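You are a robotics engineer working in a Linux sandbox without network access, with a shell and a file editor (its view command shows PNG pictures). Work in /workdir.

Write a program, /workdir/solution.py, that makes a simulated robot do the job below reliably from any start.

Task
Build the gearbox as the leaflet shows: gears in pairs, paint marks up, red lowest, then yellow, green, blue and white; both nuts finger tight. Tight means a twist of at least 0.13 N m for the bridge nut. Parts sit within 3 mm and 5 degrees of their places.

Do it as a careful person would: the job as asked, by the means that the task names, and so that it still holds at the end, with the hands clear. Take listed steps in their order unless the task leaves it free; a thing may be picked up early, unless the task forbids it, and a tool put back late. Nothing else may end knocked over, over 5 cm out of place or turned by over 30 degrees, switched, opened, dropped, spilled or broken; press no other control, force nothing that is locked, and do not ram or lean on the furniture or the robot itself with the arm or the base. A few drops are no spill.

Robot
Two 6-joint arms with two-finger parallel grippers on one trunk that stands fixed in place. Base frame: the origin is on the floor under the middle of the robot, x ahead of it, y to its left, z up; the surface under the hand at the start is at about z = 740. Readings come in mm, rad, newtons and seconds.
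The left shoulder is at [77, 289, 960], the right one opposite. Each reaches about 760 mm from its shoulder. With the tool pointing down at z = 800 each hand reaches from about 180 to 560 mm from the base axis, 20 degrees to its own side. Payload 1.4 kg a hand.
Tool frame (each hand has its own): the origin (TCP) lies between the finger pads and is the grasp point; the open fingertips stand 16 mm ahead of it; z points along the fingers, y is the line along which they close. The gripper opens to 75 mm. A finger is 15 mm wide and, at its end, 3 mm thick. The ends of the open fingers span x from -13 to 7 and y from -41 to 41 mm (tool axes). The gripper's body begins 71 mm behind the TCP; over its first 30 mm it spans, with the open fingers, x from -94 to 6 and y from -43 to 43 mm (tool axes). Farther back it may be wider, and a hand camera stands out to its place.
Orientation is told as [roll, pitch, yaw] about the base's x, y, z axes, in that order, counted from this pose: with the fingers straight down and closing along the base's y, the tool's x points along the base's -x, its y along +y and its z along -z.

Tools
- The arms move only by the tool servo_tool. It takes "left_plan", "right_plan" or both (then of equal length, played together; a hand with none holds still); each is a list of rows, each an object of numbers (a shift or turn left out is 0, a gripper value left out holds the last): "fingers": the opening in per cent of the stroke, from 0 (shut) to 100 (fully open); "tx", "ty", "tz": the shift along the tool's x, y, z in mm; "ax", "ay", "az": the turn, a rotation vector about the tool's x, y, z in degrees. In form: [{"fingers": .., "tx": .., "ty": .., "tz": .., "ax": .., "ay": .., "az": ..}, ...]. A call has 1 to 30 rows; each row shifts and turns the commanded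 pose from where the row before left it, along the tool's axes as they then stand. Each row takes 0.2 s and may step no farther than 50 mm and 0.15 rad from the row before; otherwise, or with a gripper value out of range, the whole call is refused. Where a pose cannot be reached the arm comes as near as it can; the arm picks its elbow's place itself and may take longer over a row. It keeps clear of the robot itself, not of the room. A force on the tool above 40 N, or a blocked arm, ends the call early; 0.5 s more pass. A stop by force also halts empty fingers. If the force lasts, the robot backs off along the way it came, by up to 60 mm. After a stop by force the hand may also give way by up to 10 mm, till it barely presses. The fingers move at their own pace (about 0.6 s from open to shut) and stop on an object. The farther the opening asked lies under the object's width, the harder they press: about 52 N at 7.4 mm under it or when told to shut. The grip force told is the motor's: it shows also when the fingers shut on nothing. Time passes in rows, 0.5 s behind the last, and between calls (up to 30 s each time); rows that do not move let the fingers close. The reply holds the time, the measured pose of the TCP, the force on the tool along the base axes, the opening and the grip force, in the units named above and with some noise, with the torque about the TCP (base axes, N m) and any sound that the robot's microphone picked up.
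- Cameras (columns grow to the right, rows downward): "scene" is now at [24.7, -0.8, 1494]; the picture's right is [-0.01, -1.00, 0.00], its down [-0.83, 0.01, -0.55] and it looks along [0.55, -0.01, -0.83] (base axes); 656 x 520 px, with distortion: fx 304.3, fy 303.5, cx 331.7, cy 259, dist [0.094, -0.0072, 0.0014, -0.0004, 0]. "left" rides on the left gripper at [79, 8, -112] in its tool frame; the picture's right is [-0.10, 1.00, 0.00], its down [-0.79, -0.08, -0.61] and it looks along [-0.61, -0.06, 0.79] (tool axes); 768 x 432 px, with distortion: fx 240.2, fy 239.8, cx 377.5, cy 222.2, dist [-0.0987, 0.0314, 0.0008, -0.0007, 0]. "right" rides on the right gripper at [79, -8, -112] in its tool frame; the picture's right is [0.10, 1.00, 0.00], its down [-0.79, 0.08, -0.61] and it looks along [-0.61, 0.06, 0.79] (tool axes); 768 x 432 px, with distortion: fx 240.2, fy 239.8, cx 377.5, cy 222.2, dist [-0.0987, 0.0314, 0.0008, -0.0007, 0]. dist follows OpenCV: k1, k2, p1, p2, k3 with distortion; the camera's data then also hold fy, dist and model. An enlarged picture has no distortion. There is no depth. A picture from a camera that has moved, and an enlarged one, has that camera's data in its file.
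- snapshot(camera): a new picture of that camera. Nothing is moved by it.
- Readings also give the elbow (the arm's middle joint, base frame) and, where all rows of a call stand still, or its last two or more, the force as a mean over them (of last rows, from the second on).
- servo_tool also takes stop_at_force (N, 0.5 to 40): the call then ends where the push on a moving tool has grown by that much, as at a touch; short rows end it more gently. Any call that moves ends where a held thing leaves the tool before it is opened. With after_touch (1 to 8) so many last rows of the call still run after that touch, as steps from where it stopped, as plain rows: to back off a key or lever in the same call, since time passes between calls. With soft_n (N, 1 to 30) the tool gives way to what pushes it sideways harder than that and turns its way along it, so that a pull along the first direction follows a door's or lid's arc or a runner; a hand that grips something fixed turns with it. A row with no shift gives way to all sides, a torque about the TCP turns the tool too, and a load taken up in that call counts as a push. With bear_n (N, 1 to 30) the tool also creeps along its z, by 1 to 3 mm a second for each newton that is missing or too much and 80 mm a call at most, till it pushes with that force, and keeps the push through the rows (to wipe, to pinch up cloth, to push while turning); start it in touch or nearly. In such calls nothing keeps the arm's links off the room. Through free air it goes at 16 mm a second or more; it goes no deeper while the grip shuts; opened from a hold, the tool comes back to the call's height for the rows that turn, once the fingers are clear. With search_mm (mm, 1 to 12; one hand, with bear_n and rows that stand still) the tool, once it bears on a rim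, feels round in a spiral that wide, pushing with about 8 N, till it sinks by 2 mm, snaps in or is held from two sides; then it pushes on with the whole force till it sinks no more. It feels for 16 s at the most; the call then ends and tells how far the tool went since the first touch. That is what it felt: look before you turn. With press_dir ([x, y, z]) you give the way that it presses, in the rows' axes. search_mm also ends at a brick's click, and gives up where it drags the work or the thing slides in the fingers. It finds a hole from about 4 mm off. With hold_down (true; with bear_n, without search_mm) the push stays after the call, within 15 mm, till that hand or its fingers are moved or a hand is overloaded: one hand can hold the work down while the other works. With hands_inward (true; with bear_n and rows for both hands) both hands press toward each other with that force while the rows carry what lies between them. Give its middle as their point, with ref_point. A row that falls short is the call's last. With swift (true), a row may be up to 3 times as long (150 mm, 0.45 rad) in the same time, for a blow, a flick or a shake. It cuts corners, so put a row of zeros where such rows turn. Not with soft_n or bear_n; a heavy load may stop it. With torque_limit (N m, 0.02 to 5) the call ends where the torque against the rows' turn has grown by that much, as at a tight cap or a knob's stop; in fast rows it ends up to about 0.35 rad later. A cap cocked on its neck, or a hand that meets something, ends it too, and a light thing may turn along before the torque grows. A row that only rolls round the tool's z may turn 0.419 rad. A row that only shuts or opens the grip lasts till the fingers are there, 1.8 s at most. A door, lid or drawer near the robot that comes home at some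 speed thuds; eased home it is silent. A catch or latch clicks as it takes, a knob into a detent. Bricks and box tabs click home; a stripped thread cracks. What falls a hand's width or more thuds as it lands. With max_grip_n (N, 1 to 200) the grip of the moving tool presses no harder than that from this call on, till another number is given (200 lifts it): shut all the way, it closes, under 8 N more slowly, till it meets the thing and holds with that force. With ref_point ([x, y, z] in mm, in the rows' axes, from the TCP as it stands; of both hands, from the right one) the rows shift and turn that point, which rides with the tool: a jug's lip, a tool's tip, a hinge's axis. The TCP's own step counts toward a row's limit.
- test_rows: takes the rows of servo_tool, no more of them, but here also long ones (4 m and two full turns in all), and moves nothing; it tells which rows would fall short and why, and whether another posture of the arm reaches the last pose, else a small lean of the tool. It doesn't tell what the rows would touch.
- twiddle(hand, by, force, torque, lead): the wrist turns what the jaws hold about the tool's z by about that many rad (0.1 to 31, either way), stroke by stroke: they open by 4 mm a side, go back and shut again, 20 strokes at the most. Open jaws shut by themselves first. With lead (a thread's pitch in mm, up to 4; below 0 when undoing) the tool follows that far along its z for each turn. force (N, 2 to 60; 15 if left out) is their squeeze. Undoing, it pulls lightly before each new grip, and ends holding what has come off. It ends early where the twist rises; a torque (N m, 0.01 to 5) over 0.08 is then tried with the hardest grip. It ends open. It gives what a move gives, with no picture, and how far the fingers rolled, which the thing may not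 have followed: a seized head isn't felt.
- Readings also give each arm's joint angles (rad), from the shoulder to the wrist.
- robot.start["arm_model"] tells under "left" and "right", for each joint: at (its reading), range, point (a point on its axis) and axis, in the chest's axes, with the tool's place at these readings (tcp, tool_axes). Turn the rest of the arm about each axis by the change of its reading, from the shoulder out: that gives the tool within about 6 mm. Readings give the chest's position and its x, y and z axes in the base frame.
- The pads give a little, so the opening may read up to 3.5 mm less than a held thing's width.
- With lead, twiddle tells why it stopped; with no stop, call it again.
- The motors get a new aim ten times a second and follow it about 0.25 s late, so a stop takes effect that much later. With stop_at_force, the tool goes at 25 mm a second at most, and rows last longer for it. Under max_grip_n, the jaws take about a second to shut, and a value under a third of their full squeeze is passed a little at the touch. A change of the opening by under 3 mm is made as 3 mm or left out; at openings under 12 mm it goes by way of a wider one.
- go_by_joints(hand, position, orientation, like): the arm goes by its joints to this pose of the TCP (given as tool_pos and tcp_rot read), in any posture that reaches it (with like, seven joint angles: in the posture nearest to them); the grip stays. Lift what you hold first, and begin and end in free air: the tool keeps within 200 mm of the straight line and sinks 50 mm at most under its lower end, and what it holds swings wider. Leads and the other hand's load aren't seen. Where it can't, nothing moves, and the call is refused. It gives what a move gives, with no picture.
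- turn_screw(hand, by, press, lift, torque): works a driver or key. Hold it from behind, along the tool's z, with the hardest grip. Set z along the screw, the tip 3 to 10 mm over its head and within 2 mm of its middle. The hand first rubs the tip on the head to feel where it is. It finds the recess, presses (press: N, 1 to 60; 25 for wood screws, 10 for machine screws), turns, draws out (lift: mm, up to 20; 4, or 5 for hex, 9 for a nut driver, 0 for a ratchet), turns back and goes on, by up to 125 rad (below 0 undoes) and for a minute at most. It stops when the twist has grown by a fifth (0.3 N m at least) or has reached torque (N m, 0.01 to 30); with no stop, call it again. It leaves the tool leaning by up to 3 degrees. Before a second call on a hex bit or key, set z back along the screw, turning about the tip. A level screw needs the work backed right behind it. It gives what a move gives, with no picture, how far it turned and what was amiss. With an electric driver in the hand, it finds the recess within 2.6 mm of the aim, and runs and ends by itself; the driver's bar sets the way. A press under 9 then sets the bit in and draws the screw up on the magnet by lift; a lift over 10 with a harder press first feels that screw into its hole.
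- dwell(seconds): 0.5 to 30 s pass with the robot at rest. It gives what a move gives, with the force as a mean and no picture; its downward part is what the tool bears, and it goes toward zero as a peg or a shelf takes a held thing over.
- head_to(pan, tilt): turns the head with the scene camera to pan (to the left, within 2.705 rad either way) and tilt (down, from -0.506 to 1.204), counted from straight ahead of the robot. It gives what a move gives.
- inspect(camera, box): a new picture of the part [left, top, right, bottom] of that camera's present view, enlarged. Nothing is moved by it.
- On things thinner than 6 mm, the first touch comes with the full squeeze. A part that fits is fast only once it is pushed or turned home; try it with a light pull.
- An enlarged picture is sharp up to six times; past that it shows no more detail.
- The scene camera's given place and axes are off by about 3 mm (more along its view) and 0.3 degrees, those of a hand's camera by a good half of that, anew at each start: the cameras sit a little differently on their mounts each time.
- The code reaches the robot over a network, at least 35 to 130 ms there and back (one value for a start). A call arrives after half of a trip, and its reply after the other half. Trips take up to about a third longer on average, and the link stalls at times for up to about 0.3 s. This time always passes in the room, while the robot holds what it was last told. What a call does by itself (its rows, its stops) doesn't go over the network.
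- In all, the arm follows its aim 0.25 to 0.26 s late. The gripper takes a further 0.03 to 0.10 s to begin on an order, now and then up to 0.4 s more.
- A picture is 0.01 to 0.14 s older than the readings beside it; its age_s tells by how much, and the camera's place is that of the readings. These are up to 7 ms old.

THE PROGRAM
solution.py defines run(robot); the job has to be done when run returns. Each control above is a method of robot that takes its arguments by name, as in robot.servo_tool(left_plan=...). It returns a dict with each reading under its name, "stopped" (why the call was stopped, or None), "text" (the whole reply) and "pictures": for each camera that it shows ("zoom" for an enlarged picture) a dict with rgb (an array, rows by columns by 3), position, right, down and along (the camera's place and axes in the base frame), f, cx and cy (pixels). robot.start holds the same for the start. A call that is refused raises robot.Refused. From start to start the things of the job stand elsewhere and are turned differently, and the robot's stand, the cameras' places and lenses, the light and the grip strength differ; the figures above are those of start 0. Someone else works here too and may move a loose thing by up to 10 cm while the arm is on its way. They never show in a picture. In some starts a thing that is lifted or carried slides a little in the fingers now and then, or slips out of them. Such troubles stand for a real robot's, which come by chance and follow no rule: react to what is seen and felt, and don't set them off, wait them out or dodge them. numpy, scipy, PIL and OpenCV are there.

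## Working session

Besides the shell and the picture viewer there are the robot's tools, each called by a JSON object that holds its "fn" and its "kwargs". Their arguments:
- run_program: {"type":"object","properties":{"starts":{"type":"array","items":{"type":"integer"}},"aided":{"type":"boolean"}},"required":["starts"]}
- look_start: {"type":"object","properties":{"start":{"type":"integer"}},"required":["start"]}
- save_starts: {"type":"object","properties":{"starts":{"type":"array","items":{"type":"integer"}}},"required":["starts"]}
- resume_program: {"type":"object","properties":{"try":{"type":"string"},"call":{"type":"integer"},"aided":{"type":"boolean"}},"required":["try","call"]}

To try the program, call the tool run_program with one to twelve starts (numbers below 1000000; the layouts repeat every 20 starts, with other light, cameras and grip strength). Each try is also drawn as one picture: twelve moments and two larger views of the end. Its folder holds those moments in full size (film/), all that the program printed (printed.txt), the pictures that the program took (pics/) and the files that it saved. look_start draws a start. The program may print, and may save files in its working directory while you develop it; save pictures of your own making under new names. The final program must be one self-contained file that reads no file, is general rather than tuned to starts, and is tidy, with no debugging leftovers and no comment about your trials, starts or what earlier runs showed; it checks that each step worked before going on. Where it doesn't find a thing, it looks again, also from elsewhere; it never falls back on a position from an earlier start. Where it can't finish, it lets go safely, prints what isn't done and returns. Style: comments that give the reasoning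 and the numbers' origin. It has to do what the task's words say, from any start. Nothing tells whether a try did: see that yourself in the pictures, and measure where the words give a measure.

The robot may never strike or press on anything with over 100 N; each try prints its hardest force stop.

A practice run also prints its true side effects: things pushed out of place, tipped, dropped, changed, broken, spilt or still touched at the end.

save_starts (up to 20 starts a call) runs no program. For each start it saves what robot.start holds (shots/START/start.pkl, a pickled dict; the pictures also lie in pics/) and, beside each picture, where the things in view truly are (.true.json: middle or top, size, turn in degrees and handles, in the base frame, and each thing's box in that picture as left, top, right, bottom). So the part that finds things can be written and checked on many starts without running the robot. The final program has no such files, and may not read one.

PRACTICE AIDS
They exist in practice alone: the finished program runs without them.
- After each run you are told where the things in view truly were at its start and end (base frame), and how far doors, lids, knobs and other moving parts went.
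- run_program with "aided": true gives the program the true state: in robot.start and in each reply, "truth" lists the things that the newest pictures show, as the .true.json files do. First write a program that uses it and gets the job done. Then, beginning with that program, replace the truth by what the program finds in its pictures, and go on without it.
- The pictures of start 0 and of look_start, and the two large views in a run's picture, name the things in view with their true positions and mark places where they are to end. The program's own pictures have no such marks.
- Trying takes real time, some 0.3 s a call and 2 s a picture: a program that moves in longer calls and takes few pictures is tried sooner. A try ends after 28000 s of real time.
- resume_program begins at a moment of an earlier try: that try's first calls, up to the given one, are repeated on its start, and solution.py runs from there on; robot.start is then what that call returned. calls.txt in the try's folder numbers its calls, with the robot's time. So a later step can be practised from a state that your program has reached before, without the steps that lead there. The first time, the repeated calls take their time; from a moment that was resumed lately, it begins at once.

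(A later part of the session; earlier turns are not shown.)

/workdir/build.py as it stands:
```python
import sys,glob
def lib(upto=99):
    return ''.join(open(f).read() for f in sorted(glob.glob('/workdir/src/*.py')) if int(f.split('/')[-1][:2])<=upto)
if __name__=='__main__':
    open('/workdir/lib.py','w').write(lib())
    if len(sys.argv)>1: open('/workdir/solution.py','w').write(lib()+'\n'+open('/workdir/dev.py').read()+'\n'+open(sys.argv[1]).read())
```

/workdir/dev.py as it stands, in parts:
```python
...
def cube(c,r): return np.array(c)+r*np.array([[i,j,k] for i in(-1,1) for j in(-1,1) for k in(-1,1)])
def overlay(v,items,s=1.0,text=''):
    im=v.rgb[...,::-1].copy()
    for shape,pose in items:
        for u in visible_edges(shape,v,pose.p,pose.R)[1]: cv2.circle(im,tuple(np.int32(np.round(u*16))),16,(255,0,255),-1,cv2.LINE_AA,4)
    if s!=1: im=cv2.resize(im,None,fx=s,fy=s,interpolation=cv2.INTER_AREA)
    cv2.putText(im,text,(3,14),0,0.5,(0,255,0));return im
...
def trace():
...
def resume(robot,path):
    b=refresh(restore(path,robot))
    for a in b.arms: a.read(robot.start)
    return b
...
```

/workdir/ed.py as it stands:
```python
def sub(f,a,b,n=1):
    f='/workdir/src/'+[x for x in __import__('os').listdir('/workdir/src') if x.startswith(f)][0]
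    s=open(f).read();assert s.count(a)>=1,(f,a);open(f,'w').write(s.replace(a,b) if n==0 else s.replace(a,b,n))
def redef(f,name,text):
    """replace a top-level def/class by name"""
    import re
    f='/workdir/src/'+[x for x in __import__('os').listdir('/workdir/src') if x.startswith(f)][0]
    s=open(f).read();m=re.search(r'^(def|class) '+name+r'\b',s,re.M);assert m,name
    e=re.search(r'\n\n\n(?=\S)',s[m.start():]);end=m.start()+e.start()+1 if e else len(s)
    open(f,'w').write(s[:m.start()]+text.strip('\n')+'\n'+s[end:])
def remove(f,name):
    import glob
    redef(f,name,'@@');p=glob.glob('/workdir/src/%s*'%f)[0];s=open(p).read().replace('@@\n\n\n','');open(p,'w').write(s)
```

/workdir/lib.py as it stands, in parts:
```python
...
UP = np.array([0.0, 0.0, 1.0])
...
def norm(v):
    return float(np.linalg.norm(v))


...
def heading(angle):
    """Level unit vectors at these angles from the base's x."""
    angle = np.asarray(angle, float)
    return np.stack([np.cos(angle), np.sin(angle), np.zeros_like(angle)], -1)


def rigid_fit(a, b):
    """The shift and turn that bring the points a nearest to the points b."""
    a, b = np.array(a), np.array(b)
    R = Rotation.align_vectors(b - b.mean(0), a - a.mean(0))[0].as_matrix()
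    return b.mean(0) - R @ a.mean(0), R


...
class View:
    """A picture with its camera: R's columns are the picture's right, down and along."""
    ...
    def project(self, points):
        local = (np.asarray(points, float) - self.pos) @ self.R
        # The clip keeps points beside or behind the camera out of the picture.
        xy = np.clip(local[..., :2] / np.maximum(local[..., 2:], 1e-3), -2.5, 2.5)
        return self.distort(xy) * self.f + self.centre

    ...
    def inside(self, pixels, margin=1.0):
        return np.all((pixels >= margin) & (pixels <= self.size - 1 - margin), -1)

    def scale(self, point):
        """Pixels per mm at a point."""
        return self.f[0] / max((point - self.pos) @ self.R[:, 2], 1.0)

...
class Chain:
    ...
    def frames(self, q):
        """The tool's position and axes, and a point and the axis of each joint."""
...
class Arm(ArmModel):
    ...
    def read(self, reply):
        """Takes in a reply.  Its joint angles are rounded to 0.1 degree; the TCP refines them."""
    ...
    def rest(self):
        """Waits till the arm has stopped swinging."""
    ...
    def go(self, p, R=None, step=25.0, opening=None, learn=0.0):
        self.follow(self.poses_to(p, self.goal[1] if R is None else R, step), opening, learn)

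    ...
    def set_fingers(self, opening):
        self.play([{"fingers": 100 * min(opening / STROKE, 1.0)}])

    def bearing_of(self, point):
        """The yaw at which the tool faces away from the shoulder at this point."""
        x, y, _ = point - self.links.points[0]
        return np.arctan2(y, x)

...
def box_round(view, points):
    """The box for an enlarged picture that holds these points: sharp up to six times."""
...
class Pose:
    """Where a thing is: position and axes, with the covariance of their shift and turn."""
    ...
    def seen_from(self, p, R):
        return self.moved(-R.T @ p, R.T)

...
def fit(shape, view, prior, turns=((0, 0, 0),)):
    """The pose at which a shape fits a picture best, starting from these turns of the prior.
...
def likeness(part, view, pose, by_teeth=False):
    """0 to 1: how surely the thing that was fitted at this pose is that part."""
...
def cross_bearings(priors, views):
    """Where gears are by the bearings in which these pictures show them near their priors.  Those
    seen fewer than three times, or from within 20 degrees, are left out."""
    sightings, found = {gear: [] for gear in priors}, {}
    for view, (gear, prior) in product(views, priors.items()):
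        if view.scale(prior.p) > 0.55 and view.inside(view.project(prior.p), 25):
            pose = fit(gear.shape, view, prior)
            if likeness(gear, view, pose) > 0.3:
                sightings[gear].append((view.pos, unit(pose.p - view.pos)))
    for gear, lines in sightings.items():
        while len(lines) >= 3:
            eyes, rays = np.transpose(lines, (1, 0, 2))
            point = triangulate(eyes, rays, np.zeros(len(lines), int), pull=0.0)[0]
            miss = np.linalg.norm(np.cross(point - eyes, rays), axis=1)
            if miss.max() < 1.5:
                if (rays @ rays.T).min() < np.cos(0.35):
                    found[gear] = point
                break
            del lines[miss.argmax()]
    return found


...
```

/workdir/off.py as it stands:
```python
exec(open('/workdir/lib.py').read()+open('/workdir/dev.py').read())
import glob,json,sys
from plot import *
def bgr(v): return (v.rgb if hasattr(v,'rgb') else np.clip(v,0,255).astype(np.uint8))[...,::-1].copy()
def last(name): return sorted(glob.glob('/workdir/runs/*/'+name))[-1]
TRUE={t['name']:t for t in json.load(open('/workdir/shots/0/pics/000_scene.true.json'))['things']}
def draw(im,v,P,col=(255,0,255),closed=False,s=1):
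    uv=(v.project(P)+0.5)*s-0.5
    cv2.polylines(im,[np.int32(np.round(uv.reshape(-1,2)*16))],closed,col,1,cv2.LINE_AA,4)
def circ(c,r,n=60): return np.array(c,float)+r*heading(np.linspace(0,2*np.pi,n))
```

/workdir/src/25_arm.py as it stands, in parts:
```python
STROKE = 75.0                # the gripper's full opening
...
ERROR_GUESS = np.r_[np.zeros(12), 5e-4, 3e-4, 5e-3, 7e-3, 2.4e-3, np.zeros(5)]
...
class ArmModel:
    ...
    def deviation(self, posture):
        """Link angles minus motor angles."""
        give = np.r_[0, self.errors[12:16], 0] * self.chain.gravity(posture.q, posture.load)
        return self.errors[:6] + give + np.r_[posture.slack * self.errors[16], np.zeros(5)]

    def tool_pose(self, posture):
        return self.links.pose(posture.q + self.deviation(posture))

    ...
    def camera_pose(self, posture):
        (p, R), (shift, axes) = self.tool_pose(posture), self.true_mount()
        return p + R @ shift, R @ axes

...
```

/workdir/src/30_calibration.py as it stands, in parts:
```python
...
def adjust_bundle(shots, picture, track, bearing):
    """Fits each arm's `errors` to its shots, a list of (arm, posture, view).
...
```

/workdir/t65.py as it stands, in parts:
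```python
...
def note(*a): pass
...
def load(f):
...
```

```bash
cd /workdir && cat > t66.py <<'EOF'
exec(open('t65.py').read().split("if __name__")[0])
s,b,shots,M,seen=load('/tmp/cal_%s.pkl'%sys.argv[1])
for a in b.arms: a.errors=ERROR_GUESS.copy();a.links=a.chain
adjust_bundle(shots,*M)
for arm, posture, view in shots:
    (view.pos, view.R), view.hand = arm.camera_pose(posture), (*arm.tool_pose(posture), STROKE, None)
frame = rigid_fit([view.hand[0] for _, _, view in shots],[arm.chain.pose(posture.q)[0] for arm, posture, _ in shots])
ims=[]
for k,(_,_,view) in enumerate(shots):
    items=[];line=''
    for gear in b.kit.gears:
        prior=Pose(gear.pose.p,shift=7).seen_from(*frame)
        if view.inside(view.project(prior.p),25):
            pose=fit(gear.shape,view,prior);items.append((gear.shape,pose))
            line+=' %s%s s%.2f l%.2f|'%(gear.name[0],gear.name.split()[1][0],view.scale(prior.p),likeness(gear,view,pose))
    print(k,line);ims.append(overlay(view,items,0.6,str(k)))
cv2.imwrite('v.png',np.vstack([np.hstack(ims[i:i+4]) for i in range(0,16,4)]))
print([(g.name,g.pose.p) for g in b.kit.gears])
EOF
python3 t66.py 104
```

```text
0  rb s0.54 l0.13| rd s0.50 l0.08| yb s0.62 l0.10| yd s0.40 l0.12| gb s0.46 l0.10| gd s0.43 l0.15| bb s0.52 l0.11| bd s0.46 l0.14| wb s0.64 l0.37| wd s0.39 l0.00|
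1  rb s0.61 l0.12| rd s0.38 l0.06| yb s0.62 l0.06| yd s0.31 l0.00| gb s0.48 l0.08| gd s0.35 l0.00| bb s0.55 l0.10| bd s0.34 l0.10| wb s0.72 l0.36| wd s0.33 l0.00|
2  rb s0.86 l0.25| rd s0.42 l0.07| yb s0.86 l0.18| yd s0.32 l0.01| gb s0.60 l0.13| gd s0.37 l0.04| bb s0.72 l0.24| bd s0.36 l0.03| wd s0.35 l0.00|
3  gb s0.73 l0.30| gd s0.75 l0.03| wd s0.59 l0.23|
4  rd s0.72 l0.12| yd s0.46 l0.10| gb s0.80 l0.47| gd s0.55 l0.10| bd s0.58 l0.14| wd s0.48 l0.20|
5  rb s0.77 l0.25| rd s0.83 l0.21| yd s0.54 l0.11| gb s0.58 l0.17| gd s0.60 l0.17| bb s0.75 l0.26| bd s0.72 l0.19| wd s0.50 l0.14|
6  rb s0.51 l0.08| rd s0.88 l0.26| yb s0.67 l0.25| yd s0.68 l0.19| gb s0.46 l0.07| gd s0.66 l0.25| bb s0.54 l0.18| wb s0.61 l0.24| wd s0.54 l0.23|
7  rb s0.53 l0.13| rd s0.64 l0.18| yb s0.69 l0.31| yd s0.47 l0.11| gb s0.44 l0.11| gd s0.50 l0.14| bb s0.53 l0.31| bd s0.60 l0.18| wb s0.68 l0.35| wd s0.42 l0.14|
8  rb s0.56 l0.14| rd s0.44 l0.00| yb s0.60 l0.16| yd s0.37 l0.00| gb s0.47 l0.00| gd s0.40 l0.00| bb s0.53 l0.00| bd s0.40 l0.00| wb s0.64 l0.35| wd s0.38 l0.22|
9  rb s0.62 l0.16| rd s0.66 l0.17| yb s0.78 l0.31| yd s0.49 l0.13| gb s0.51 l0.00| gd s0.52 l0.12| bb s0.61 l0.00| bd s0.60 l0.16| wb s0.79 l0.36| wd s0.45 l0.00|
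10  rb s0.75 l0.00| rd s0.58 l0.08| yb s0.94 l0.29| yd s0.41 l0.15| gb s0.55 l0.00| gd s0.47 l0.00| bb s0.69 l0.08| bd s0.50 l0.14| wb s1.06 l0.48| wd s0.41 l0.00|
11  rb s0.63 l0.13| yb s0.83 l0.00| yd s0.58 l0.07| gb s0.53 l0.11| gd s0.61 l0.11| bb s0.64 l0.11| wb s0.80 l0.35| wd s0.51 l0.00|
12  rb s0.57 l0.13| rd s0.33 l0.00| yb s0.55 l0.07| yd s0.27 l0.00| gb s0.45 l0.10| gd s0.31 l0.00| bb s0.50 l0.15| bd s0.29 l0.00| wb s0.65 l0.22| wd s0.30 l0.22|
13  rb s0.53 l0.00| yb s0.65 l0.13| gb s0.47 l0.12| bb s0.54 l0.14| wb s0.62 l0.38| wd s0.50 l0.17|
14  rb s0.43 l0.11| rd s0.62 l0.28| yb s0.50 l0.11| yd s0.56 l0.11| gb s0.41 l0.00| gd s0.54 l0.17| bb s0.45 l0.14| bd s0.65 l0.31| wb s0.47 l0.20| wd s0.47 l0.02|
15  rb s0.34 l0.00| rd s0.69 l0.40| yb s0.40 l0.13| yd s0.75 l0.66| gb s0.35 l0.14| gd s0.61 l0.21| bb s0.37 l0.00| bd s0.87 l0.85| wb s0.36 l0.34| wd s0.53 l0.00|
16  rb s0.36 l0.00| yb s0.46 l0.15| gb s0.38 l0.13| gd s0.84 l0.79| bb s0.41 l0.02| wb s0.39 l0.25| wd s0.68 l0.29|
17  rb s0.69 l0.08| gb s0.58 l0.19| bb s0.74 l0.10| wd s0.71 l0.43|
18  rb s0.52 l0.10| yb s0.75 l0.57| gb s0.50 l0.13| bb s0.59 l0.19| wb s0.63 l0.20| wd s0.82 l0.90|
19  rb s0.58 l0.27| yb s0.81 l0.56| yd s0.71 l0.19| gb s0.50 l0.03| gd s0.71 l0.39| bb s0.61 l0.26| bd s0.99 l0.56| wb s0.74 l0.50| wd s0.56 l0.22|
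20  rb s0.69 l0.46| rd s0.63 l0.11| yb s0.85 l0.61| yd s0.47 l0.07| gb s0.55 l0.14| gd s0.51 l0.08| bb s0.67 l0.47| bd s0.56 l0.04| wb s0.90 l0.73| wd s0.45 l0.13|
21  rb s0.50 l0.23| rd s0.66 l0.29| yb s0.63 l0.35| yd s0.50 l0.10| gb s0.43 l0.03| gd s0.52 l0.16| bb s0.51 l0.17| bd s0.63 l0.34| wb s0.61 l0.25| wd s0.44 l0.15|
22  rb s0.41 l0.00| rd s0.61 l0.16| yb s0.47 l0.00| yd s0.59 l0.16| gb s0.41 l0.02| gd s0.55 l0.16| bb s0.43 l0.01| bd s0.66 l0.35| wb s0.44 l0.00| wd s0.50 l0.00|
23  rb s0.56 l0.21| rd s0.77 l0.34| yb s0.71 l0.26| yd s0.61 l0.10| gb s0.50 l0.00| gd s0.62 l0.00| bb s0.58 l0.00| bd s0.76 l0.37| wb s0.67 l0.21| wd s0.53 l0.00|
24  rb s0.48 l0.00| rd s1.02 l0.73| yb s0.64 l0.17| yd s0.82 l0.17| gb s0.44 l0.04| gd s0.74 l0.16| bb s0.51 l0.00| bd s1.17 l0.65| wb s0.57 l0.27| wd s0.59 l0.00|
25  rb s0.62 l0.24| rd s0.82 l0.48| yb s0.80 l0.26| yd s0.63 l0.00| gb s0.54 l0.00| gd s0.65 l0.17| bb s0.64 l0.27| bd s0.79 l0.25| wd s0.55 l0.00|
26  rb s0.30 l0.00| rd s0.65 l0.16| yb s0.36 l0.00| yd s0.75 l0.17| gb s0.32 l0.09| gd s0.59 l0.10| bb s0.33 l0.16| bd s0.85 l0.65| wb s0.32 l0.00| wd s0.51 l0.00|
27  rb s0.54 l0.28| rd s0.60 l0.22| yb s0.63 l0.24| yd s0.50 l0.09| gb s0.48 l0.12| gd s0.52 l0.00| bb s0.54 l0.23| bd s0.58 l0.24| wd s0.46 l0.00|
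[('red bright gear', array([501.09, 242.02, 771.03])), ('red dark gear', array([ 379.44, -227.33,  771.  ])), ('yellow bright gear', array([379.31, 150.42, 771.02])), ('yellow dark gear', array([ 515.92, -358.42,  770.98])), ('green bright gear', array([592.18, 151.34, 771.02])), ('green dark gear', array([ 495.61, -237.42,  771.01])), ('blue bright gear', array([491.27, 161.23, 771.01])), ('blue dark gear', array([ 399.71, -348.04,  770.99])), ('white bright gear', array([394.6 , 251.66, 771.01])), ('white dark gear', array([ 593.69, -212.18,  771.03]))]
```

View /workdir/v.png

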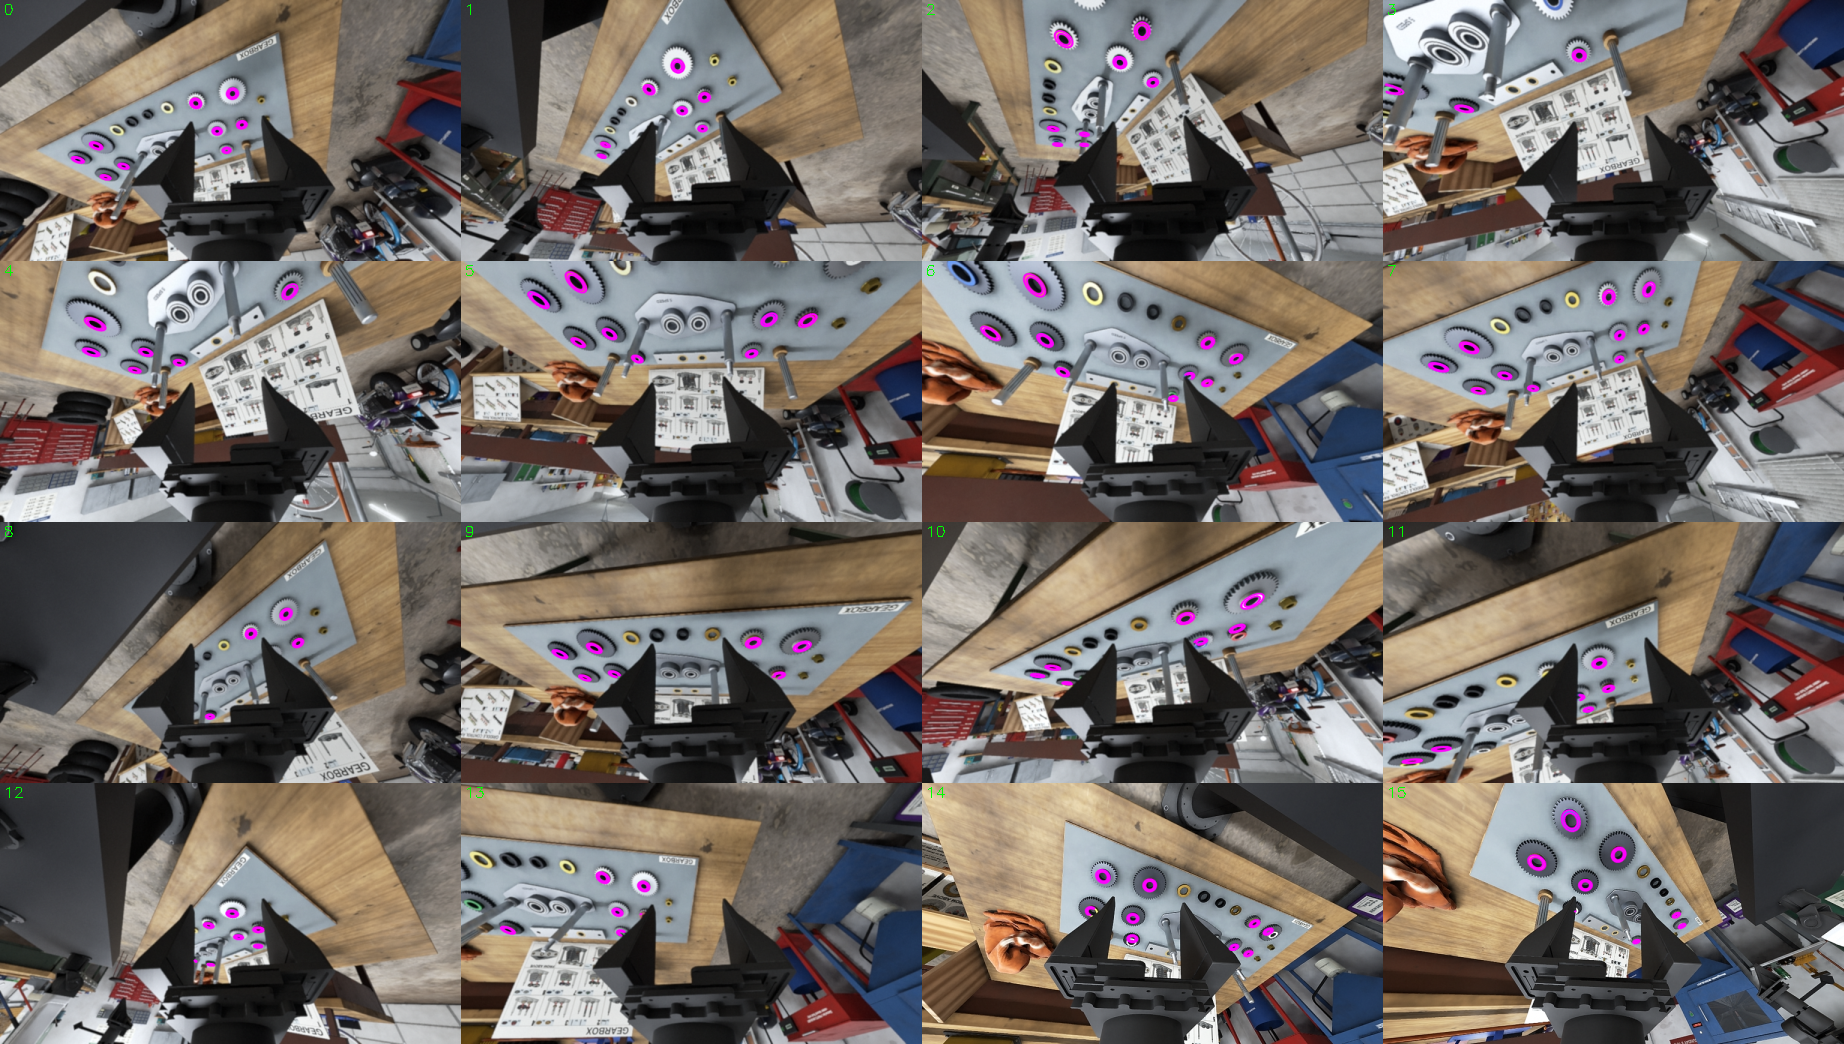

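```bash
cd /workdir && python3 - <<'EOF'
from ed import *
sub('50','view.scale(prior.p) > 0.55 and view.inside(view.project(prior.p), 25)','view.scale(prior.p) > 0.5 and view.inside(view.project(prior.p), 25)')
sub('50','''            if likeness(gear, view, pose) > 0.3:
                sightings''','''            if likeness(gear, view, pose) > 0.08:     # the hubs are but a few pixels wide
                sightings''')
EOF
python3 build.py e0.py; (OMP_NUM_THREADS=1 python3 t65.py 0 > /tmp/a0.txt 2>&1 & OMP_NUM_THREADS=1 python3 t65.py 1 > /tmp/a1.txt 2>&1; wait); cat /tmp/a0.txt /tmp/a1.txt
```

```text
101 10s n=10 res [0.27 0.3  0.22] | [0.07 0.25 0.3 ] [-3.9 -3.3  0.2] dz -1.1..0.9
104 10s n=10 res [0.64 1.21 0.21] | [-0.13  0.31 -0.06] [-6.1  1.  -0. ] dz -1.2..1.9
106 10s n=10 res [0.2  0.52 0.23] | [0.03 0.49 0.  ] [ 0.4 -0.3 -0.1] dz -1.4..1.5
41 10s n=10 res [0.34 0.8  0.43]
47 10s n=10 res [0.24 0.64 0.19]
49 9s n=10 res [0.65 1.71 0.57]
60 11s n=10 res [0.4  0.61 0.17] | [-0.02  0.26  0.07] [-2.7  0.5  0.2] dz -1.0..1.1
73 11s n=10 res [0.62 1.14 0.35] | [-0.01 -0.12  0.04] [-6.5 -6.3  0.1] dz -0.7..0.4
76 10s n=10 res [0.2  0.21 0.27] | [0.   0.36 0.04] [ 6.2 -4.   0.1] dz -1.1..1.2
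79 10s n=10 res [0.46 0.8  0.17] | [-0.14  0.44  0.25] [-2.2  0.8 -0.3] dz -0.9..2.5
103 9s n=10 res [0.17 0.22 0.28] | [-0.02  0.09 -0.36] [-2.6  3.5  0.5] dz -1.0..0.4
105 10s n=10 res [0.24 0.52 0.27] | [ 0.09  0.37 -0.23] [-0.7 -1.5  0.2] dz -1.1..1.0
111 10s n=10 res [0.17 0.36 0.22] | [0.06 0.13 0.03] [-2.1 -2.4  0.3] dz -0.9..0.5
42 10s n=10 res [0.41 0.84 0.25]
48 10s n=10 res [0.24 0.63 0.24]
51 9s n=10 res [0.23 0.51 0.19]
72 10s n=10 res [0.39 0.64 0.2 ] | [-0.1   0.18 -0.08] [-8.6 -3.4  0.1] dz -0.9..1.7
75 10s n=10 res [0.17 0.13 0.28] | [-0.1   0.38 -0.43] [-1.9  0.4 -0.3] dz -0.8..2.2
77 10s n=10 res [0.37 0.65 0.38] | [0.01 0.13 0.06] [-4.9  2.6  0.5] dz -1.0..0.8
```

```bash
cd /workdir && tail -32 runs/057_start104/log.txt | cut -c1-260; sed -n 845,880p runs/057_start104/calls.txt | cut -c1-200
```

```text
seated [-1.74  0.45  0.63] [0.17 0.38 0.01]
== 16 bridge 220
checkpoint cp1600
there 0.66 0.59 0.56 0.59 
plan (np.float64(9.599999999999998), 12.0, <<run_path>.Arm object at 0x7f41ac938550>, 1, 0.8, np.float64(5.551115123125783e-17))
  obs 126 0.40 [613.91 -54.16 762.95] d [ 7.75  0.66 -1.04] [-0.85 -0.03  0.02] t 1614
   like bridge 0.40
   at err [0.51 2.63 7.35] rot [ 0.83 -0.39  0.61] F [-3.7 -1.4  3.2] gap 53.5
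closed 0.0 44
TROUBLE the fingers did not get hold of the bridge [(array([273.77, 455.83, 997.96]), 40.3), (array([611.78, -30.51, 775.63]), 0.0)] [613.91 -54.16 762.95]
== 16 bridge 225
checkpoint cp1622
still moving [ 1.31  0.67 -0.05]
still moving [ 0.83 -0.03 -0.4 ]
TROUBLE the right arm was stopped: stopped in row 6 (right hand): the force on the tool passed its limit at 40 N (the readings are from after the stop); the commanded pose is now the measured one [(array([275.08, 456.5 , 997.91]), 40.3), (array([588.7 , -38.36
== 16 bridge 225
checkpoint cp1632
still moving [ 8.75  3.17 10.  ]
TROUBLE the right arm was stopped: stopped in row 6 (right hand): the force on the tool passed its limit at 40 N (the readings are from after the stop); the commanded pose is now the measured one [(array([275.33, 456.28, 997.91]), 40.3), (array([589.34, -38.45
== 16 bridge 225
checkpoint cp1641
still moving [2.93 1.01 6.66]
TROUBLE the right arm was stopped: stopped in row 6 (right hand): the force on the tool passed its limit at 40 N (the readings are from after the stop); the commanded pose is now the measured one [(array([275.33, 456.28, 997.91]), 40.3), (array([576.36, -43.62
== 16 bridge 225
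checkpoint cp1651
still moving [-1.66 -0.51 -2.38]
TROUBLE the right arm was stopped: stopped in row 5 (right hand): the force on the tool passed its limit at 40 N (the readings are from after the stop); the commanded pose is now the measured one [(array([275.35, 456.3 , 997.94]), 40.3), (array([567.44, -47.4 
== 16 bridge 225
checkpoint cp1660
still moving [-2.19 -0.88 -5.62]
TROUBLE the right arm was stopped: stopped in row 7 (right hand): the force on the tool passed its limit at 40 N (the readings are from after the stop); the commanded pose is now the measured one [(array([275.68, 456.3 , 998.03]), 40.3), (array([570.7 , -47.42
still moving [5.62 1.34 9.06]
845 1622.5 s dwell
846 1623.8 s dwell
847 1625.0 s dwell
848 1626.0 s go_by_joints
849 1627.2 s dwell
850 1628.4 s dwell
851 1629.6 s servo_tool
852 1631.4 s servo_tool
853 1632.7 s dwell
854 1633.9 s dwell
855 1634.9 s go_by_joints
856 1636.2 s dwell
857 1637.4 s dwell
858 1638.6 s servo_tool
859 1640.6 s servo_tool
860 1641.8 s dwell
861 1643.2 s dwell
862 1644.1 s go_by_joints
863 1645.4 s dwell
864 1646.7 s dwell
865 1647.9 s servo_tool
866 1649.8 s servo_tool
867 1651.0 s dwell
868 1652.3 s dwell
869 1653.3 s go_by_joints
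870 1654.6 s dwell
871 1655.9 s dwell
872 1657.3 s servo_tool
873 1659.3 s servo_tool
874 1660.5 s dwell
875 1661.8 s dwell
876 1663.8 s go_by_joints
877 1665.1 s dwell
878 1666.4 s dwell
879 1667.7 s servo_tool
880 1670.2 s servo_tool
```

```bash
cd /workdir && cat > e37.py <<'EOF'
def run(robot):
    b=resume(robot,'/workdir/runs/057_start104/cp1622.pkl');a=b.arms[1];trace()
    ims=[]
    def shot():
        lens=View(robot.snapshot(camera='scene')['pictures']['scene'])
        v=View(robot.inspect(camera='scene',box=box_round(lens,cube((600,-30,770),90)))['pictures']['zoom'])
        w=View(robot.inspect(camera='right',box=[250,90,510,260])['pictures']['zoom'])
        l=View(robot.snapshot(camera='left')['pictures']['left'])
        ims.append(np.hstack([cv2.resize(bgrv,(600,400)) for bgrv in (v.rgb[...,::-1],w.rgb[...,::-1])]))
    shot();a.rest();a.goal=a.p,a.R
    a.set_fingers(a.gap+10);shot()
    for k in range(5):
        try: a.go(a.goal[0]+5*UP,step=5)
        except Trouble as t: note(t)
        note('p',a.p,'q',a.posture.q)
    shot()
    cv2.imwrite('v.png',np.vstack(ims))
EOF
python3 build.py e37.py
```

```text
(no output)
```

{"fn": "resume_program", "kwargs": {"try": "057_start104", "call": 845}}

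```text
start 104: the program ran to its end; ended at 1632 s after 19 calls; force stops 1, the hardest at 40 N; side effects: none; picture: runs/060_start104/film.png
truly, at the start (base frame, mm): thin gear shaft middle [590.0, 225.0, 829.0], turned -90.0 degrees; small thrust collar middle [360.0, 65.0, 756.0], turned -90.0 degrees; red marked bright gear middle [495.0, 240.0, 761.0], turned -90.0 degrees; yellow marked bright gear middle [375.0, 150.0, 761.0], turned -90.0 degrees; green marked bright gear middle [585.0, 150.0, 761.0], turned -90.0 degrees; blue marked bright gear middle [485.0, 160.0, 761.0], turned -90.0 degrees; white marked bright gear middle [390.0, 250.0, 761.0], turned -90.0 degrees; small shaft sleeve middle [355.0, 0.0, 758.0], turned -90.0 degrees; thick gear shaft middle [590.0, -295.0, 829.0], turned -90.0 degrees; large thrust collar middle [360.0, -125.0, 756.0], turned -90.0 degrees; red marked dark gear middle [375.0, -225.0, 761.0], turned -90.0 degrees; yellow marked dark gear middle [510.0, -355.0, 761.0], turned -90.0 degrees; green marked dark gear middle [490.0, -235.0, 761.0], turned -90.0 degrees; blue marked dark gear middle [395.0, -345.0, 761.0], turned -90.0 degrees; white marked dark gear middle [587.0, -210.0, 761.0], turned -90.0 degrees; large shaft sleeve middle [355.0, -60.0, 758.0], turned -90.0 degrees
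truly, at the end (base frame, mm): thin gear shaft middle [475.0, 8.0, 834.0], turned -118.0 degrees; small thrust collar middle [475.0, 8.0, 786.0], turned -143.0 degrees; red marked bright gear middle [475.0, 8.0, 799.0], turned -86.0 degrees; yellow marked bright gear middle [475.0, 8.0, 818.0], turned -138.0 degrees; green marked bright gear middle [475.0, 8.0, 837.0], turned -78.0 degrees; blue marked bright gear middle [475.0, 8.0, 856.0], turned -80.0 degrees; white marked bright gear middle [476.0, 8.0, 875.0], turned -88.0 degrees; small shaft sleeve middle [476.0, 8.0, 891.0], turned -157.0 degrees; thick gear shaft middle [475.0, -54.0, 834.0], turned -57.0 degrees; large thrust collar middle [475.0, -54.0, 786.0], turned -147.0 degrees; red marked dark gear middle [475.0, -54.0, 799.0], turned -144.0 degrees; yellow marked dark gear middle [475.0, -54.0, 818.0], turned -79.0 degrees; green marked dark gear middle [475.0, -54.0, 837.0], turned -138.0 degrees; blue marked dark gear middle [476.0, -54.0, 856.0], turned 9.0 degrees; white marked dark gear middle [476.0, -54.0, 875.0], turned -10.0 degrees; large shaft sleeve middle [475.0, -54.0, 891.0], turned 146.0 degrees
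```

```bash
cd /workdir && cat runs/060_start104/log.txt | cut -c1-330
```

```text
     play 1 q [ 0.33  1.35  0.55  0.8   0.81 -1.13] bias [ 0. 21.  5.  9. 14.  7.] err [ 0.83  0.01 -0.14] F [-10.9  -1.9   4.3] 9.9 ["right joints allow a turn about the tool's z of: [0.175, -0.873]"]
     play 3 q [ 0.33  1.35  0.55  0.8   0.81 -1.12] bias [ 0. 21.  5.  9. 14.  7.] err [ 0.27  0.25 -3.07] F [3.  1.1 0.5] 9.9 ["right joints allow a turn about the tool's z of: [0.175, -0.873]"]
p [612.24 -30.26 777.24] q [ 0.33  1.35  0.55  0.8   0.81 -1.12]
     play 4 q [ 0.34  1.34  0.55  0.83  0.81 -1.12] bias [ 0. 21.  5.  9. 14.  7.] err [-4.14 -2.37 -7.16] F [ 4.3  0.6 -2. ] 9.9 ["right joints allow a turn about the tool's z of: [0.0, -0.873]"]
p [607.83 -32.88 778.15] q [ 0.34  1.34  0.55  0.83  0.81 -1.12]
     play 3 q [ 0.34  1.32  0.58  0.85  0.81 -1.12] bias [ 0. 21.  5.  9. 14.  7.] err [-10.56  -4.46 -11.8 ] F [-27.1  -8.    0.4] 9.9 ["right joints allow a turn about the tool's z of: [0.0, -0.873]"]
p [601.41 -34.97 778.51] q [ 0.34  1.32  0.58  0.85  0.81 -1.12]
     play 4 q [ 0.34  1.35  0.56  0.88  0.79 -1.12] bias [ 0. 21.  5.  9. 14.  7.] err [0. 0. 0.] F [12.4  2.9 -2.1] 9.9 ["right joints allow a turn about the tool's z of: [0.175, -0.873]", 'stops so far: 1, the hardest at 40 N', 'stopped in row 4 (right hand): the force on the tool passed its limit at 40 N (the readings are fro
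the right arm was stopped: stopped in row 4 (right hand): the force on the tool passed its limit at 40 N (the readings are from after the stop); the commanded pose is now the measured one
p [593.35 -34.92 771.78] q [ 0.34  1.35  0.56  0.88  0.79 -1.12]
     play 3 q [ 0.34  1.32  0.57  0.88  0.8  -1.12] bias [ 0. 21.  5.  9. 14.  7.] err [ 2.69 -0.02  4.04] F [-5.1 -2.2 -1.7] 9.9 ["right joints allow a turn about the tool's z of: [0.175, -0.873]", 'stops so far: 1, the hardest at 40 N']
p [596.05 -34.93 780.82] q [ 0.34  1.32  0.57  0.88  0.8  -1.12]
```

View /workdir/runs/060_start104/v.png

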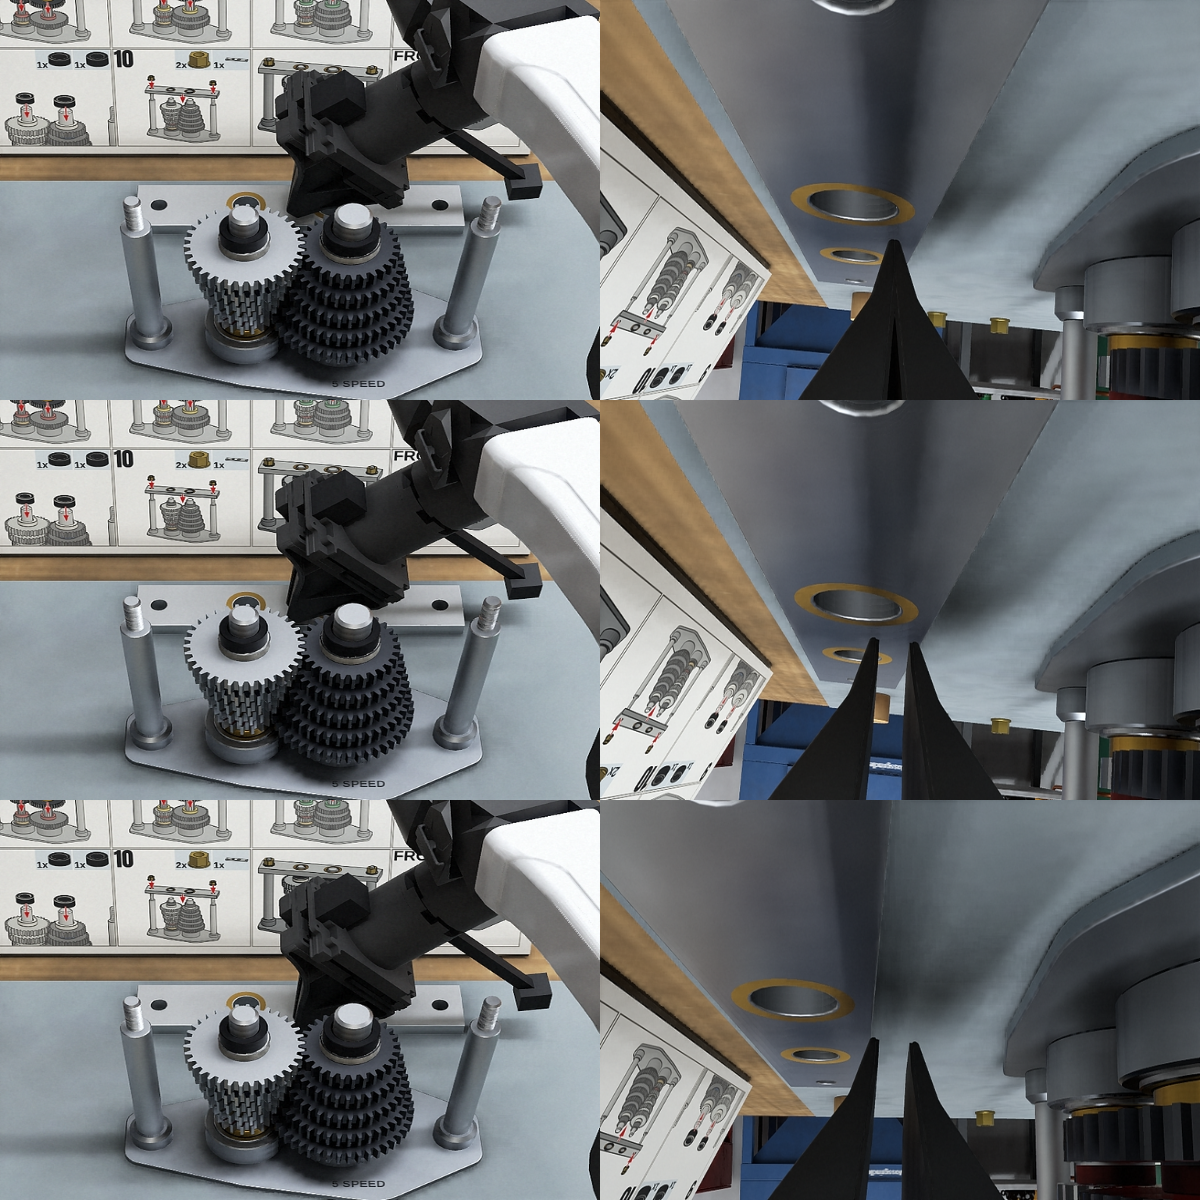

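```bash
cd /workdir && cat > e37.py <<'EOF'
def run(robot):
    b=resume(robot,'/workdir/runs/057_start104/cp1622.pkl');a=b.arms[1]
    note('limits',a.chain.limits[2],'dev',a.deviation(a.posture))
    for q2 in (0.2,0.3,0.4,0.5,0.55,0.6,0.7,0.8):
        q=a.posture.q.copy();q[2]=q2;P=a.chain.frames(q)[2];note(q2,norm(P[3]-P[1]))
    a.rest();a.goal=a.p,a.R;a.bias=np.zeros(6)
    a.set_fingers(a.gap+10)
    def go(p,**k):
        try: a.go(p,**k)
        except Trouble as t: note(str(t)[:60])
        note('p',a.p,'err',a.p-p,'q',a.posture.q,'F',a.force)
    p0=a.p.copy();out=heading(a.bearing_of(a.p))
    go(p0+25*UP,step=8);go(p0+50*UP,step=8)
    for d in (-10,-5,0,3,6,9):
        note('d',d)
        for z in (30,80,30,55): go(p0+d*out+z*UP,step=8)
EOF
python3 build.py e37.py
```

```text
(no output)
```

{"fn": "resume_program", "kwargs": {"try": "057_start104", "call": 845}}

```text
start 104: the program ran to its end; ended at 1658 s after 28 calls; force stops 26, the hardest at 40 N; side effects: gearbox board is still touched; gearbox case is still touched; picture: runs/061_start104/film.png
truly, at the start (base frame, mm): thin gear shaft middle [590.0, 225.0, 829.0], turned -90.0 degrees; small thrust collar middle [360.0, 65.0, 756.0], turned -90.0 degrees; red marked bright gear middle [495.0, 240.0, 761.0], turned -90.0 degrees; yellow marked bright gear middle [375.0, 150.0, 761.0], turned -90.0 degrees; green marked bright gear middle [585.0, 150.0, 761.0], turned -90.0 degrees; blue marked bright gear middle [485.0, 160.0, 761.0], turned -90.0 degrees; white marked bright gear middle [390.0, 250.0, 761.0], turned -90.0 degrees; small shaft sleeve middle [355.0, 0.0, 758.0], turned -90.0 degrees; thick gear shaft middle [590.0, -295.0, 829.0], turned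 -90.0 degrees; large thrust collar middle [360.0, -125.0, 756.0], turned -90.0 degrees; red marked dark gear middle [375.0, -225.0, 761.0], turned -90.0 degrees; yellow marked dark gear middle [510.0, -355.0, 761.0], turned -90.0 degrees; green marked dark gear middle [490.0, -235.0, 761.0], turned -90.0 degrees; blue marked dark gear middle [395.0, -345.0, 761.0], turned -90.0 degrees; white marked dark gear middle [587.0, -210.0, 761.0], turned -90.0 degrees; large shaft sleeve middle [355.0, -60.0, 758.0], turned -90.0 degrees
truly, at the end (base frame, mm): thin gear shaft middle [475.0, 8.0, 834.0], turned -118.0 degrees; red marked bright gear middle [475.0, 8.0, 799.0], turned -86.0 degrees; yellow marked bright gear middle [475.0, 8.0, 818.0], turned -138.0 degrees; green marked bright gear middle [475.0, 8.0, 837.0], turned -78.0 degrees; blue marked bright gear middle [475.0, 8.0, 856.0], turned -80.0 degrees; white marked bright gear middle [476.0, 8.0, 875.0], turned -88.0 degrees; small shaft sleeve middle [475.0, 8.0, 891.0], turned -157.0 degrees; thick gear shaft middle [474.0, -54.0, 834.0], turned -57.0 degrees; large thrust collar middle [475.0, -54.0, 786.0], turned -147.0 degrees; red marked dark gear middle [474.0, -54.0, 799.0], turned -144.0 degrees; yellow marked dark gear middle [474.0, -54.0, 818.0], turned -79.0 degrees; green marked dark gear middle [474.0, -54.0, 837.0], turned -138.0 degrees; blue marked dark gear middle [475.0, -54.0, 856.0], turned 9.0 degrees; white marked dark gear middle [475.0, -54.0, 875.0], turned -10.0 degrees; large shaft sleeve middle [474.0, -54.0, 891.0], turned 146.0 degrees; bearing bridge middle [601.0, -30.0, 758.0], turned -90.0 degrees
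```

```bash
cd /workdir && cat runs/061_start104/log.txt | cut -c1-230; for d in runs/057_* runs/054_* runs/040_*; do grep -A7 '== 16' $d/log.txt | grep -E 'plan|at err' | cut -c1-150| tr '\n' ' ' | sed 's/<<run_path>.Arm object at 0x[0-9a-f]*>//; s/np.float64//g' | cut -c1-200; echo; done
```

```text
limits [0.03 3.05] dev [-0.06  0.01  0.02  0.09 -0.01  0.02]
0.2 516.1921135805093
0.3 516.0596130336602
0.4 514.6378965221161
0.5 511.93052312682204
0.55 510.0967078098602
0.6 507.9442705732207
0.7 502.6891185929909
0.8 496.17822444815664
the right arm was stopped: stopped in row 5 (right hand): th
p [597.77 -33.53 778.14] err [-15.36  -3.27 -22.19] q [ 0.33  1.34  0.56  0.87  0.8  -1.13] F [ 7.4  1.2 -0.9]
the right arm was stopped: stopped in row 4 (right hand): th
p [583.92 -34.68 776.69] err [-29.22  -4.43 -48.64] q [ 0.33  1.34  0.56  0.93  0.76 -1.14] F [-7.9 -2.1 -1.1]
d -10
the right arm was stopped: stopped in row 3 (right hand): th
p [571.82 -36.17 773.08] err [-32.42  -1.34 -32.24] q [ 0.33  1.34  0.58  0.96  0.74 -1.13] F [-4.7 -1.4 -0.2]
the right arm was stopped: stopped in row 5 (right hand): th
p [565.56 -39.07 770.72] err [-38.69  -4.24 -84.6 ] q [ 0.32  1.35  0.57  0.99  0.73 -1.14] F [2.6 1.5 0.1]
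the right arm was stopped: stopped in row 4 (right hand): th
p [558.08 -39.69 771.07] err [-46.17  -4.86 -34.26] q [ 0.32  1.36  0.56  1.04  0.7  -1.14] F [ 4.3  1.3 -0.8]
the right arm was stopped: stopped in row 4 (right hand): th
p [558.65 -39.2  777.81] err [-45.59  -4.37 -52.52] q [ 0.31  1.35  0.57  1.04  0.66 -1.15] F [ 5.2  0.5 -1.3]
d -5
the right arm was stopped: stopped in row 3 (right hand): th
p [557.27 -42.93 774.38] err [-51.42 -10.39 -30.95] q [ 0.3   1.36  0.56  1.05  0.64 -1.17] F [-3.1 -2.2 -0.5]
the right arm was stopped: stopped in row 4 (right hand): th
p [554.48 -44.71 770.98] err [-54.21 -12.17 -84.35] q [ 0.3   1.37  0.57  1.06  0.63 -1.18] F [ 6.9  0.9 -2.2]
the right arm was stopped: stopped in row 4 (right hand): th
p [557.16 -43.54 774.25] err [-51.53 -10.99 -31.08] q [ 0.29  1.36  0.58  1.04  0.6  -1.19] F [-4.4 -1.7  0.2]
the right arm was stopped: stopped in row 4 (right hand): th
p [555.33 -44.05 777.96] err [-53.36 -11.51 -52.37] q [ 0.28  1.37  0.58  1.06  0.56 -1.19] F [-4.9 -1.2  1.1]
d 0
the right arm was stopped: stopped in row 3 (right hand): th
p [550.8  -48.34 773.95] err [-62.33 -18.08 -31.38] q [ 0.27  1.38  0.57  1.09  0.55 -1.2 ] F [-7.7  0.   1.1]
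the right arm was stopped: stopped in row 3 (right hand): th
p [549.42 -50.01 772.02] err [-63.72 -19.75 -83.3 ] q [ 0.27  1.38  0.59  1.08  0.55 -1.2 ] F [-1.2  0.5  0.9]
the right arm was stopped: stopped in row 4 (right hand): th
p [553.41 -49.46 776.37] err [-59.73 -19.21 -28.96] q [ 0.27  1.37  0.58  1.07  0.55 -1.2 ] F [4.3 0.9 0.5]
the right arm was stopped: stopped in row 4 (right hand): th
p [552.65 -49.55 776.62] err [-60.49 -19.3  -53.71] q [ 0.27  1.38  0.57  1.08  0.55 -1.19] F [-0.6 -0.2 -0.1]
d 3
the right arm was stopped: stopped in row 3 (right hand): th
p [552.01 -49.8  775.5 ] err [-63.79 -20.92 -29.83] q [ 0.27  1.38  0.57  1.09  0.55 -1.19] F [-5.8 -0.8  0.6]
the right arm was stopped: stopped in row 4 (right hand): th
p [552.61 -49.81 776.22] err [-63.2  -20.93 -79.11] q [ 0.27  1.38  0.58  1.08  0.55 -1.19] F [1.  0.2 0.9]
the right arm was stopped: stopped in row 4 (right hand): th
p [553.65 -50.29 778.59] err [-62.15 -21.4  -26.74] q [ 0.27  1.37  0.58  1.08  0.55 -1.19] F [-12.4  -1.    2.5]
the right arm was stopped: stopped in row 3 (right hand): th
p [549.33 -51.35 772.97] err [-66.47 -22.47 -57.35] q [ 0.27  1.38  0.58  1.09  0.55 -1.19] F [ 2.9  0.3 -0.1]
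d 6
the right arm was stopped: stopped in row 4 (right hand): th
p [553.6  -51.12 778.03] err [-64.87 -23.61 -27.3 ] q [ 0.27  1.37  0.57  1.08  0.55 -1.19] F [-4.6 -0.3  1.7]
the right arm was stopped: stopped in row 3 (right hand): th
p [550.83 -52.02 774.99] err [-67.64 -24.51 -80.33] q [ 0.26  1.38  0.57  1.09  0.55 -1.18] F [-2.5 -1.   1.5]
the right arm was stopped: stopped in row 3 (right hand): th
p [548.85 -53.01 771.82] err [-69.62 -25.5  -33.51] q [ 0.26  1.39  0.56  1.1   0.55 -1.18] F [-5.   0.1  1. ]
the right arm was stopped: stopped in row 4 (right hand): th
p [553.93 -51.56 779.55] err [-64.54 -24.05 -50.78] q [ 0.26  1.36  0.59  1.07  0.55 -1.18] F [9.2 0.3 0. ]
d 9
the right arm was stopped: stopped in row 3 (right hand): th
p [550.27 -52.5  774.3 ] err [-70.87 -26.37 -31.03] q [ 0.26  1.38  0.57  1.09  0.55 -1.18] F [-2.9  0.1  0.5]
the right arm was stopped: stopped in row 4 (right hand): th
p [552.02 -52.06 778.29] err [-69.12 -25.93 -77.04] q [ 0.26  1.37  0.59  1.08  0.55 -1.17] F [-2.4  0.2  1.7]
the right arm was stopped: stopped in row 3 (right hand): th
p [550.59 -52.28 774.7 ] err [-70.55 -26.14 -30.63] q [ 0.26  1.39  0.56  1.1   0.55 -1.17] F [-2.1 -0.2  0.8]
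the right arm was stopped: stopped in row 3 (right hand): th
p [549.43 -53.04 774.5 ] err [-71.71 -26.9  -55.82] q [ 0.26  1.38  0.58  1.09  0.55 -1.17] F [-1.1 -0.3  1.5]
plan ((0.057044429418530385), 8.45704442941853, , 1, 0.8, (-0.3))    at err [-0.92 -0.07 -1.69] rot [-0.18  0.42  0.14] F [-1.6 -0.2  1.8] gap 61.6 


plan ((2.0687590861617853), 11.96875908616179, , -1, 0.8, (0.37500000000000017))    at err [0.38 0.53 0.5 ] rot [ 0.05 -0.04  0.14] F [-5.3  2.   1.7] gap 64.4 

plan ((9.599999999999998), 12.0, , 1, 0.8, (5.551115123125783e-17))    at err [0.51 2.63 7.35] rot [ 0.83 -0.39  0.61] F [-3.7 -1.4  3.2] gap 53.5 

plan ((5.25), 12.0, , 1, 0.75, (-0.22499999999999998))    at err [-2.88 -1.25 -0.63] rot [-0.12  0.31  0.06] F [-1.  -0.5  1.1] gap 59.4 

plan ((6.6), 12.0, , 1, 0.8, (-0.14999999999999997))    at err [0.76 0.52 3.18] rot [ 0.28 -0.49  0.18] F [-9.  -1.9  1.5] gap 57.6 





plan ((6.6), 12.0, , 1, 0.8, (-0.14999999999999997))    at err [-1.56  0.07  0.05] rot [ 0.13  0.19 -0.04] F [0.5 0.5 1.5] gap 57.6 


plan ((1.4275694938399486), 9.677569493839949, , 1, 0.75, (-0.3))    at err [0.06 0.68 0.21] rot [ 0.21 -0.13  0.19] F [-1.3 -1.1  1.5] gap 61.7 

plan ((5.25), 12.0, , 1, 0.75, (-0.22499999999999998))    at err [0.35 0.8  0.6 ] rot [ 0.06 -0.11  0.06] F [-2.5 -0.5  1.8] gap 59.4 


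plan ((6.75), 12.0, , 1, 0.75, (-0.14999999999999997))    at err [-0.82 -0.23 -1.44] rot [0.06 0.25 0.01] F [ 1.3 -0.2  1.2] gap 57.7 

plan ((6.75), 12.0, , 1, 0.75, (-0.14999999999999997))    at err [-0.66 -0.04  0.85] rot [0.03 0.01 0.06] F [-2.3  0.5  2.6] gap 57.7 

plan ((1.4042092073809176), 9.654209207380918, , 1, 0.75, (-0.3))    at err [-1.35 -0.27 -2.38] rot [-0.07  0.01  0.1 ] F [-2.7 -0.8  0.9] gap 61.6 

plan ((3.7499999999999982), 12.0, , -1, 0.75, (0.3000000000000001))    at err [-0.16  0.1  -1.21] rot [-0.3   0.2   0.12] F [-1.9  0.8  0.8] gap 61.5 

plan ((-2.9218557956866746), 6.828144204313325, , 1, 0.75, (-0.375))    at err [0.36 0.09 0.05] rot [ 0.11  0.06 -0.11] F [-2.3 -0.1  1.8] gap 64.6 

plan ((2.2499999999999964), 12.0, , -1, 0.75, (0.37500000000000017))    at err [ 0.25  0.05 -0.51] rot [-0.09 -0.19 -0.17] F [ 0.7 -1.3  1.6] gap 64.6 

plan ((5.25), 12.0, , 1, 0.75, (-0.22499999999999998))    at err [-1.29 -0.7  -0.35] rot [-0.11  0.12  0.04] F [-9.2 -2.2  1.4] gap 59.5 plan ((8.25), 12.0, <<run_path>.Arm object at 0x7f05b9900690>, 

plan ((4.312937027815), 11.062937027815, , 1, 0.75, (-0.22499999999999998))    at err [1.73 0.8  3.85] rot [ 0.27 -0.53  0.06] F [ 0.2 -0.6  1.4] gap 59.4 

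plan ((6.75), 12.0, , 1, 0.75, (-0.14999999999999997))    at err [-0.13 -0.25 -2.11] rot [ 0.08 -0.11  0.11] F [-2.4 -1.4  0.9] gap 57.5 

plan ((5.25), 12.0, , 1, 0.75, (-0.22499999999999998))    at err [-0.07 -0.68 -2.78] rot [-0.04  0.3   0.1 ] F [5.8 2.6 0.8] gap 59.5 
```

```bash
cd /workdir && cat > e37.py <<'EOF'
def run(robot):
    b=resume(robot,'/workdir/runs/057_start104/cp1622.pkl');a=b.arms[1]
    a.rest();a.goal=a.p,a.R;a.bias=np.zeros(6)
    a.set_fingers(a.gap+10)
    def go(p,R=None,**k):
        try: a.go(p,R,**k);ok=''
        except Trouble as t: ok='STOP '+str(t)[27:45]
        note(ok,'err',a.p-p,'q',a.posture.q[1:3],'F',a.force)
        return not ok
    p0,R0=a.p.copy(),a.R.copy();out=heading(a.bearing_of(a.p))
    go(p0-15*out+6*UP,R0,step=3);go(p0-20*out+40*UP,R0,step=8)
    for d in (-20,-12,-8,-5,-2,0,2):
        note('d',d)
        for z,step in ((20,6),(55,8),(20,6),(55,3)):
            if not go(p0+d*out+z*UP,R0,step=step):
                go(p0-20*out+z*UP,R0,step=3);break
EOF
python3 build.py e37.py
```

```text
(no output)
```

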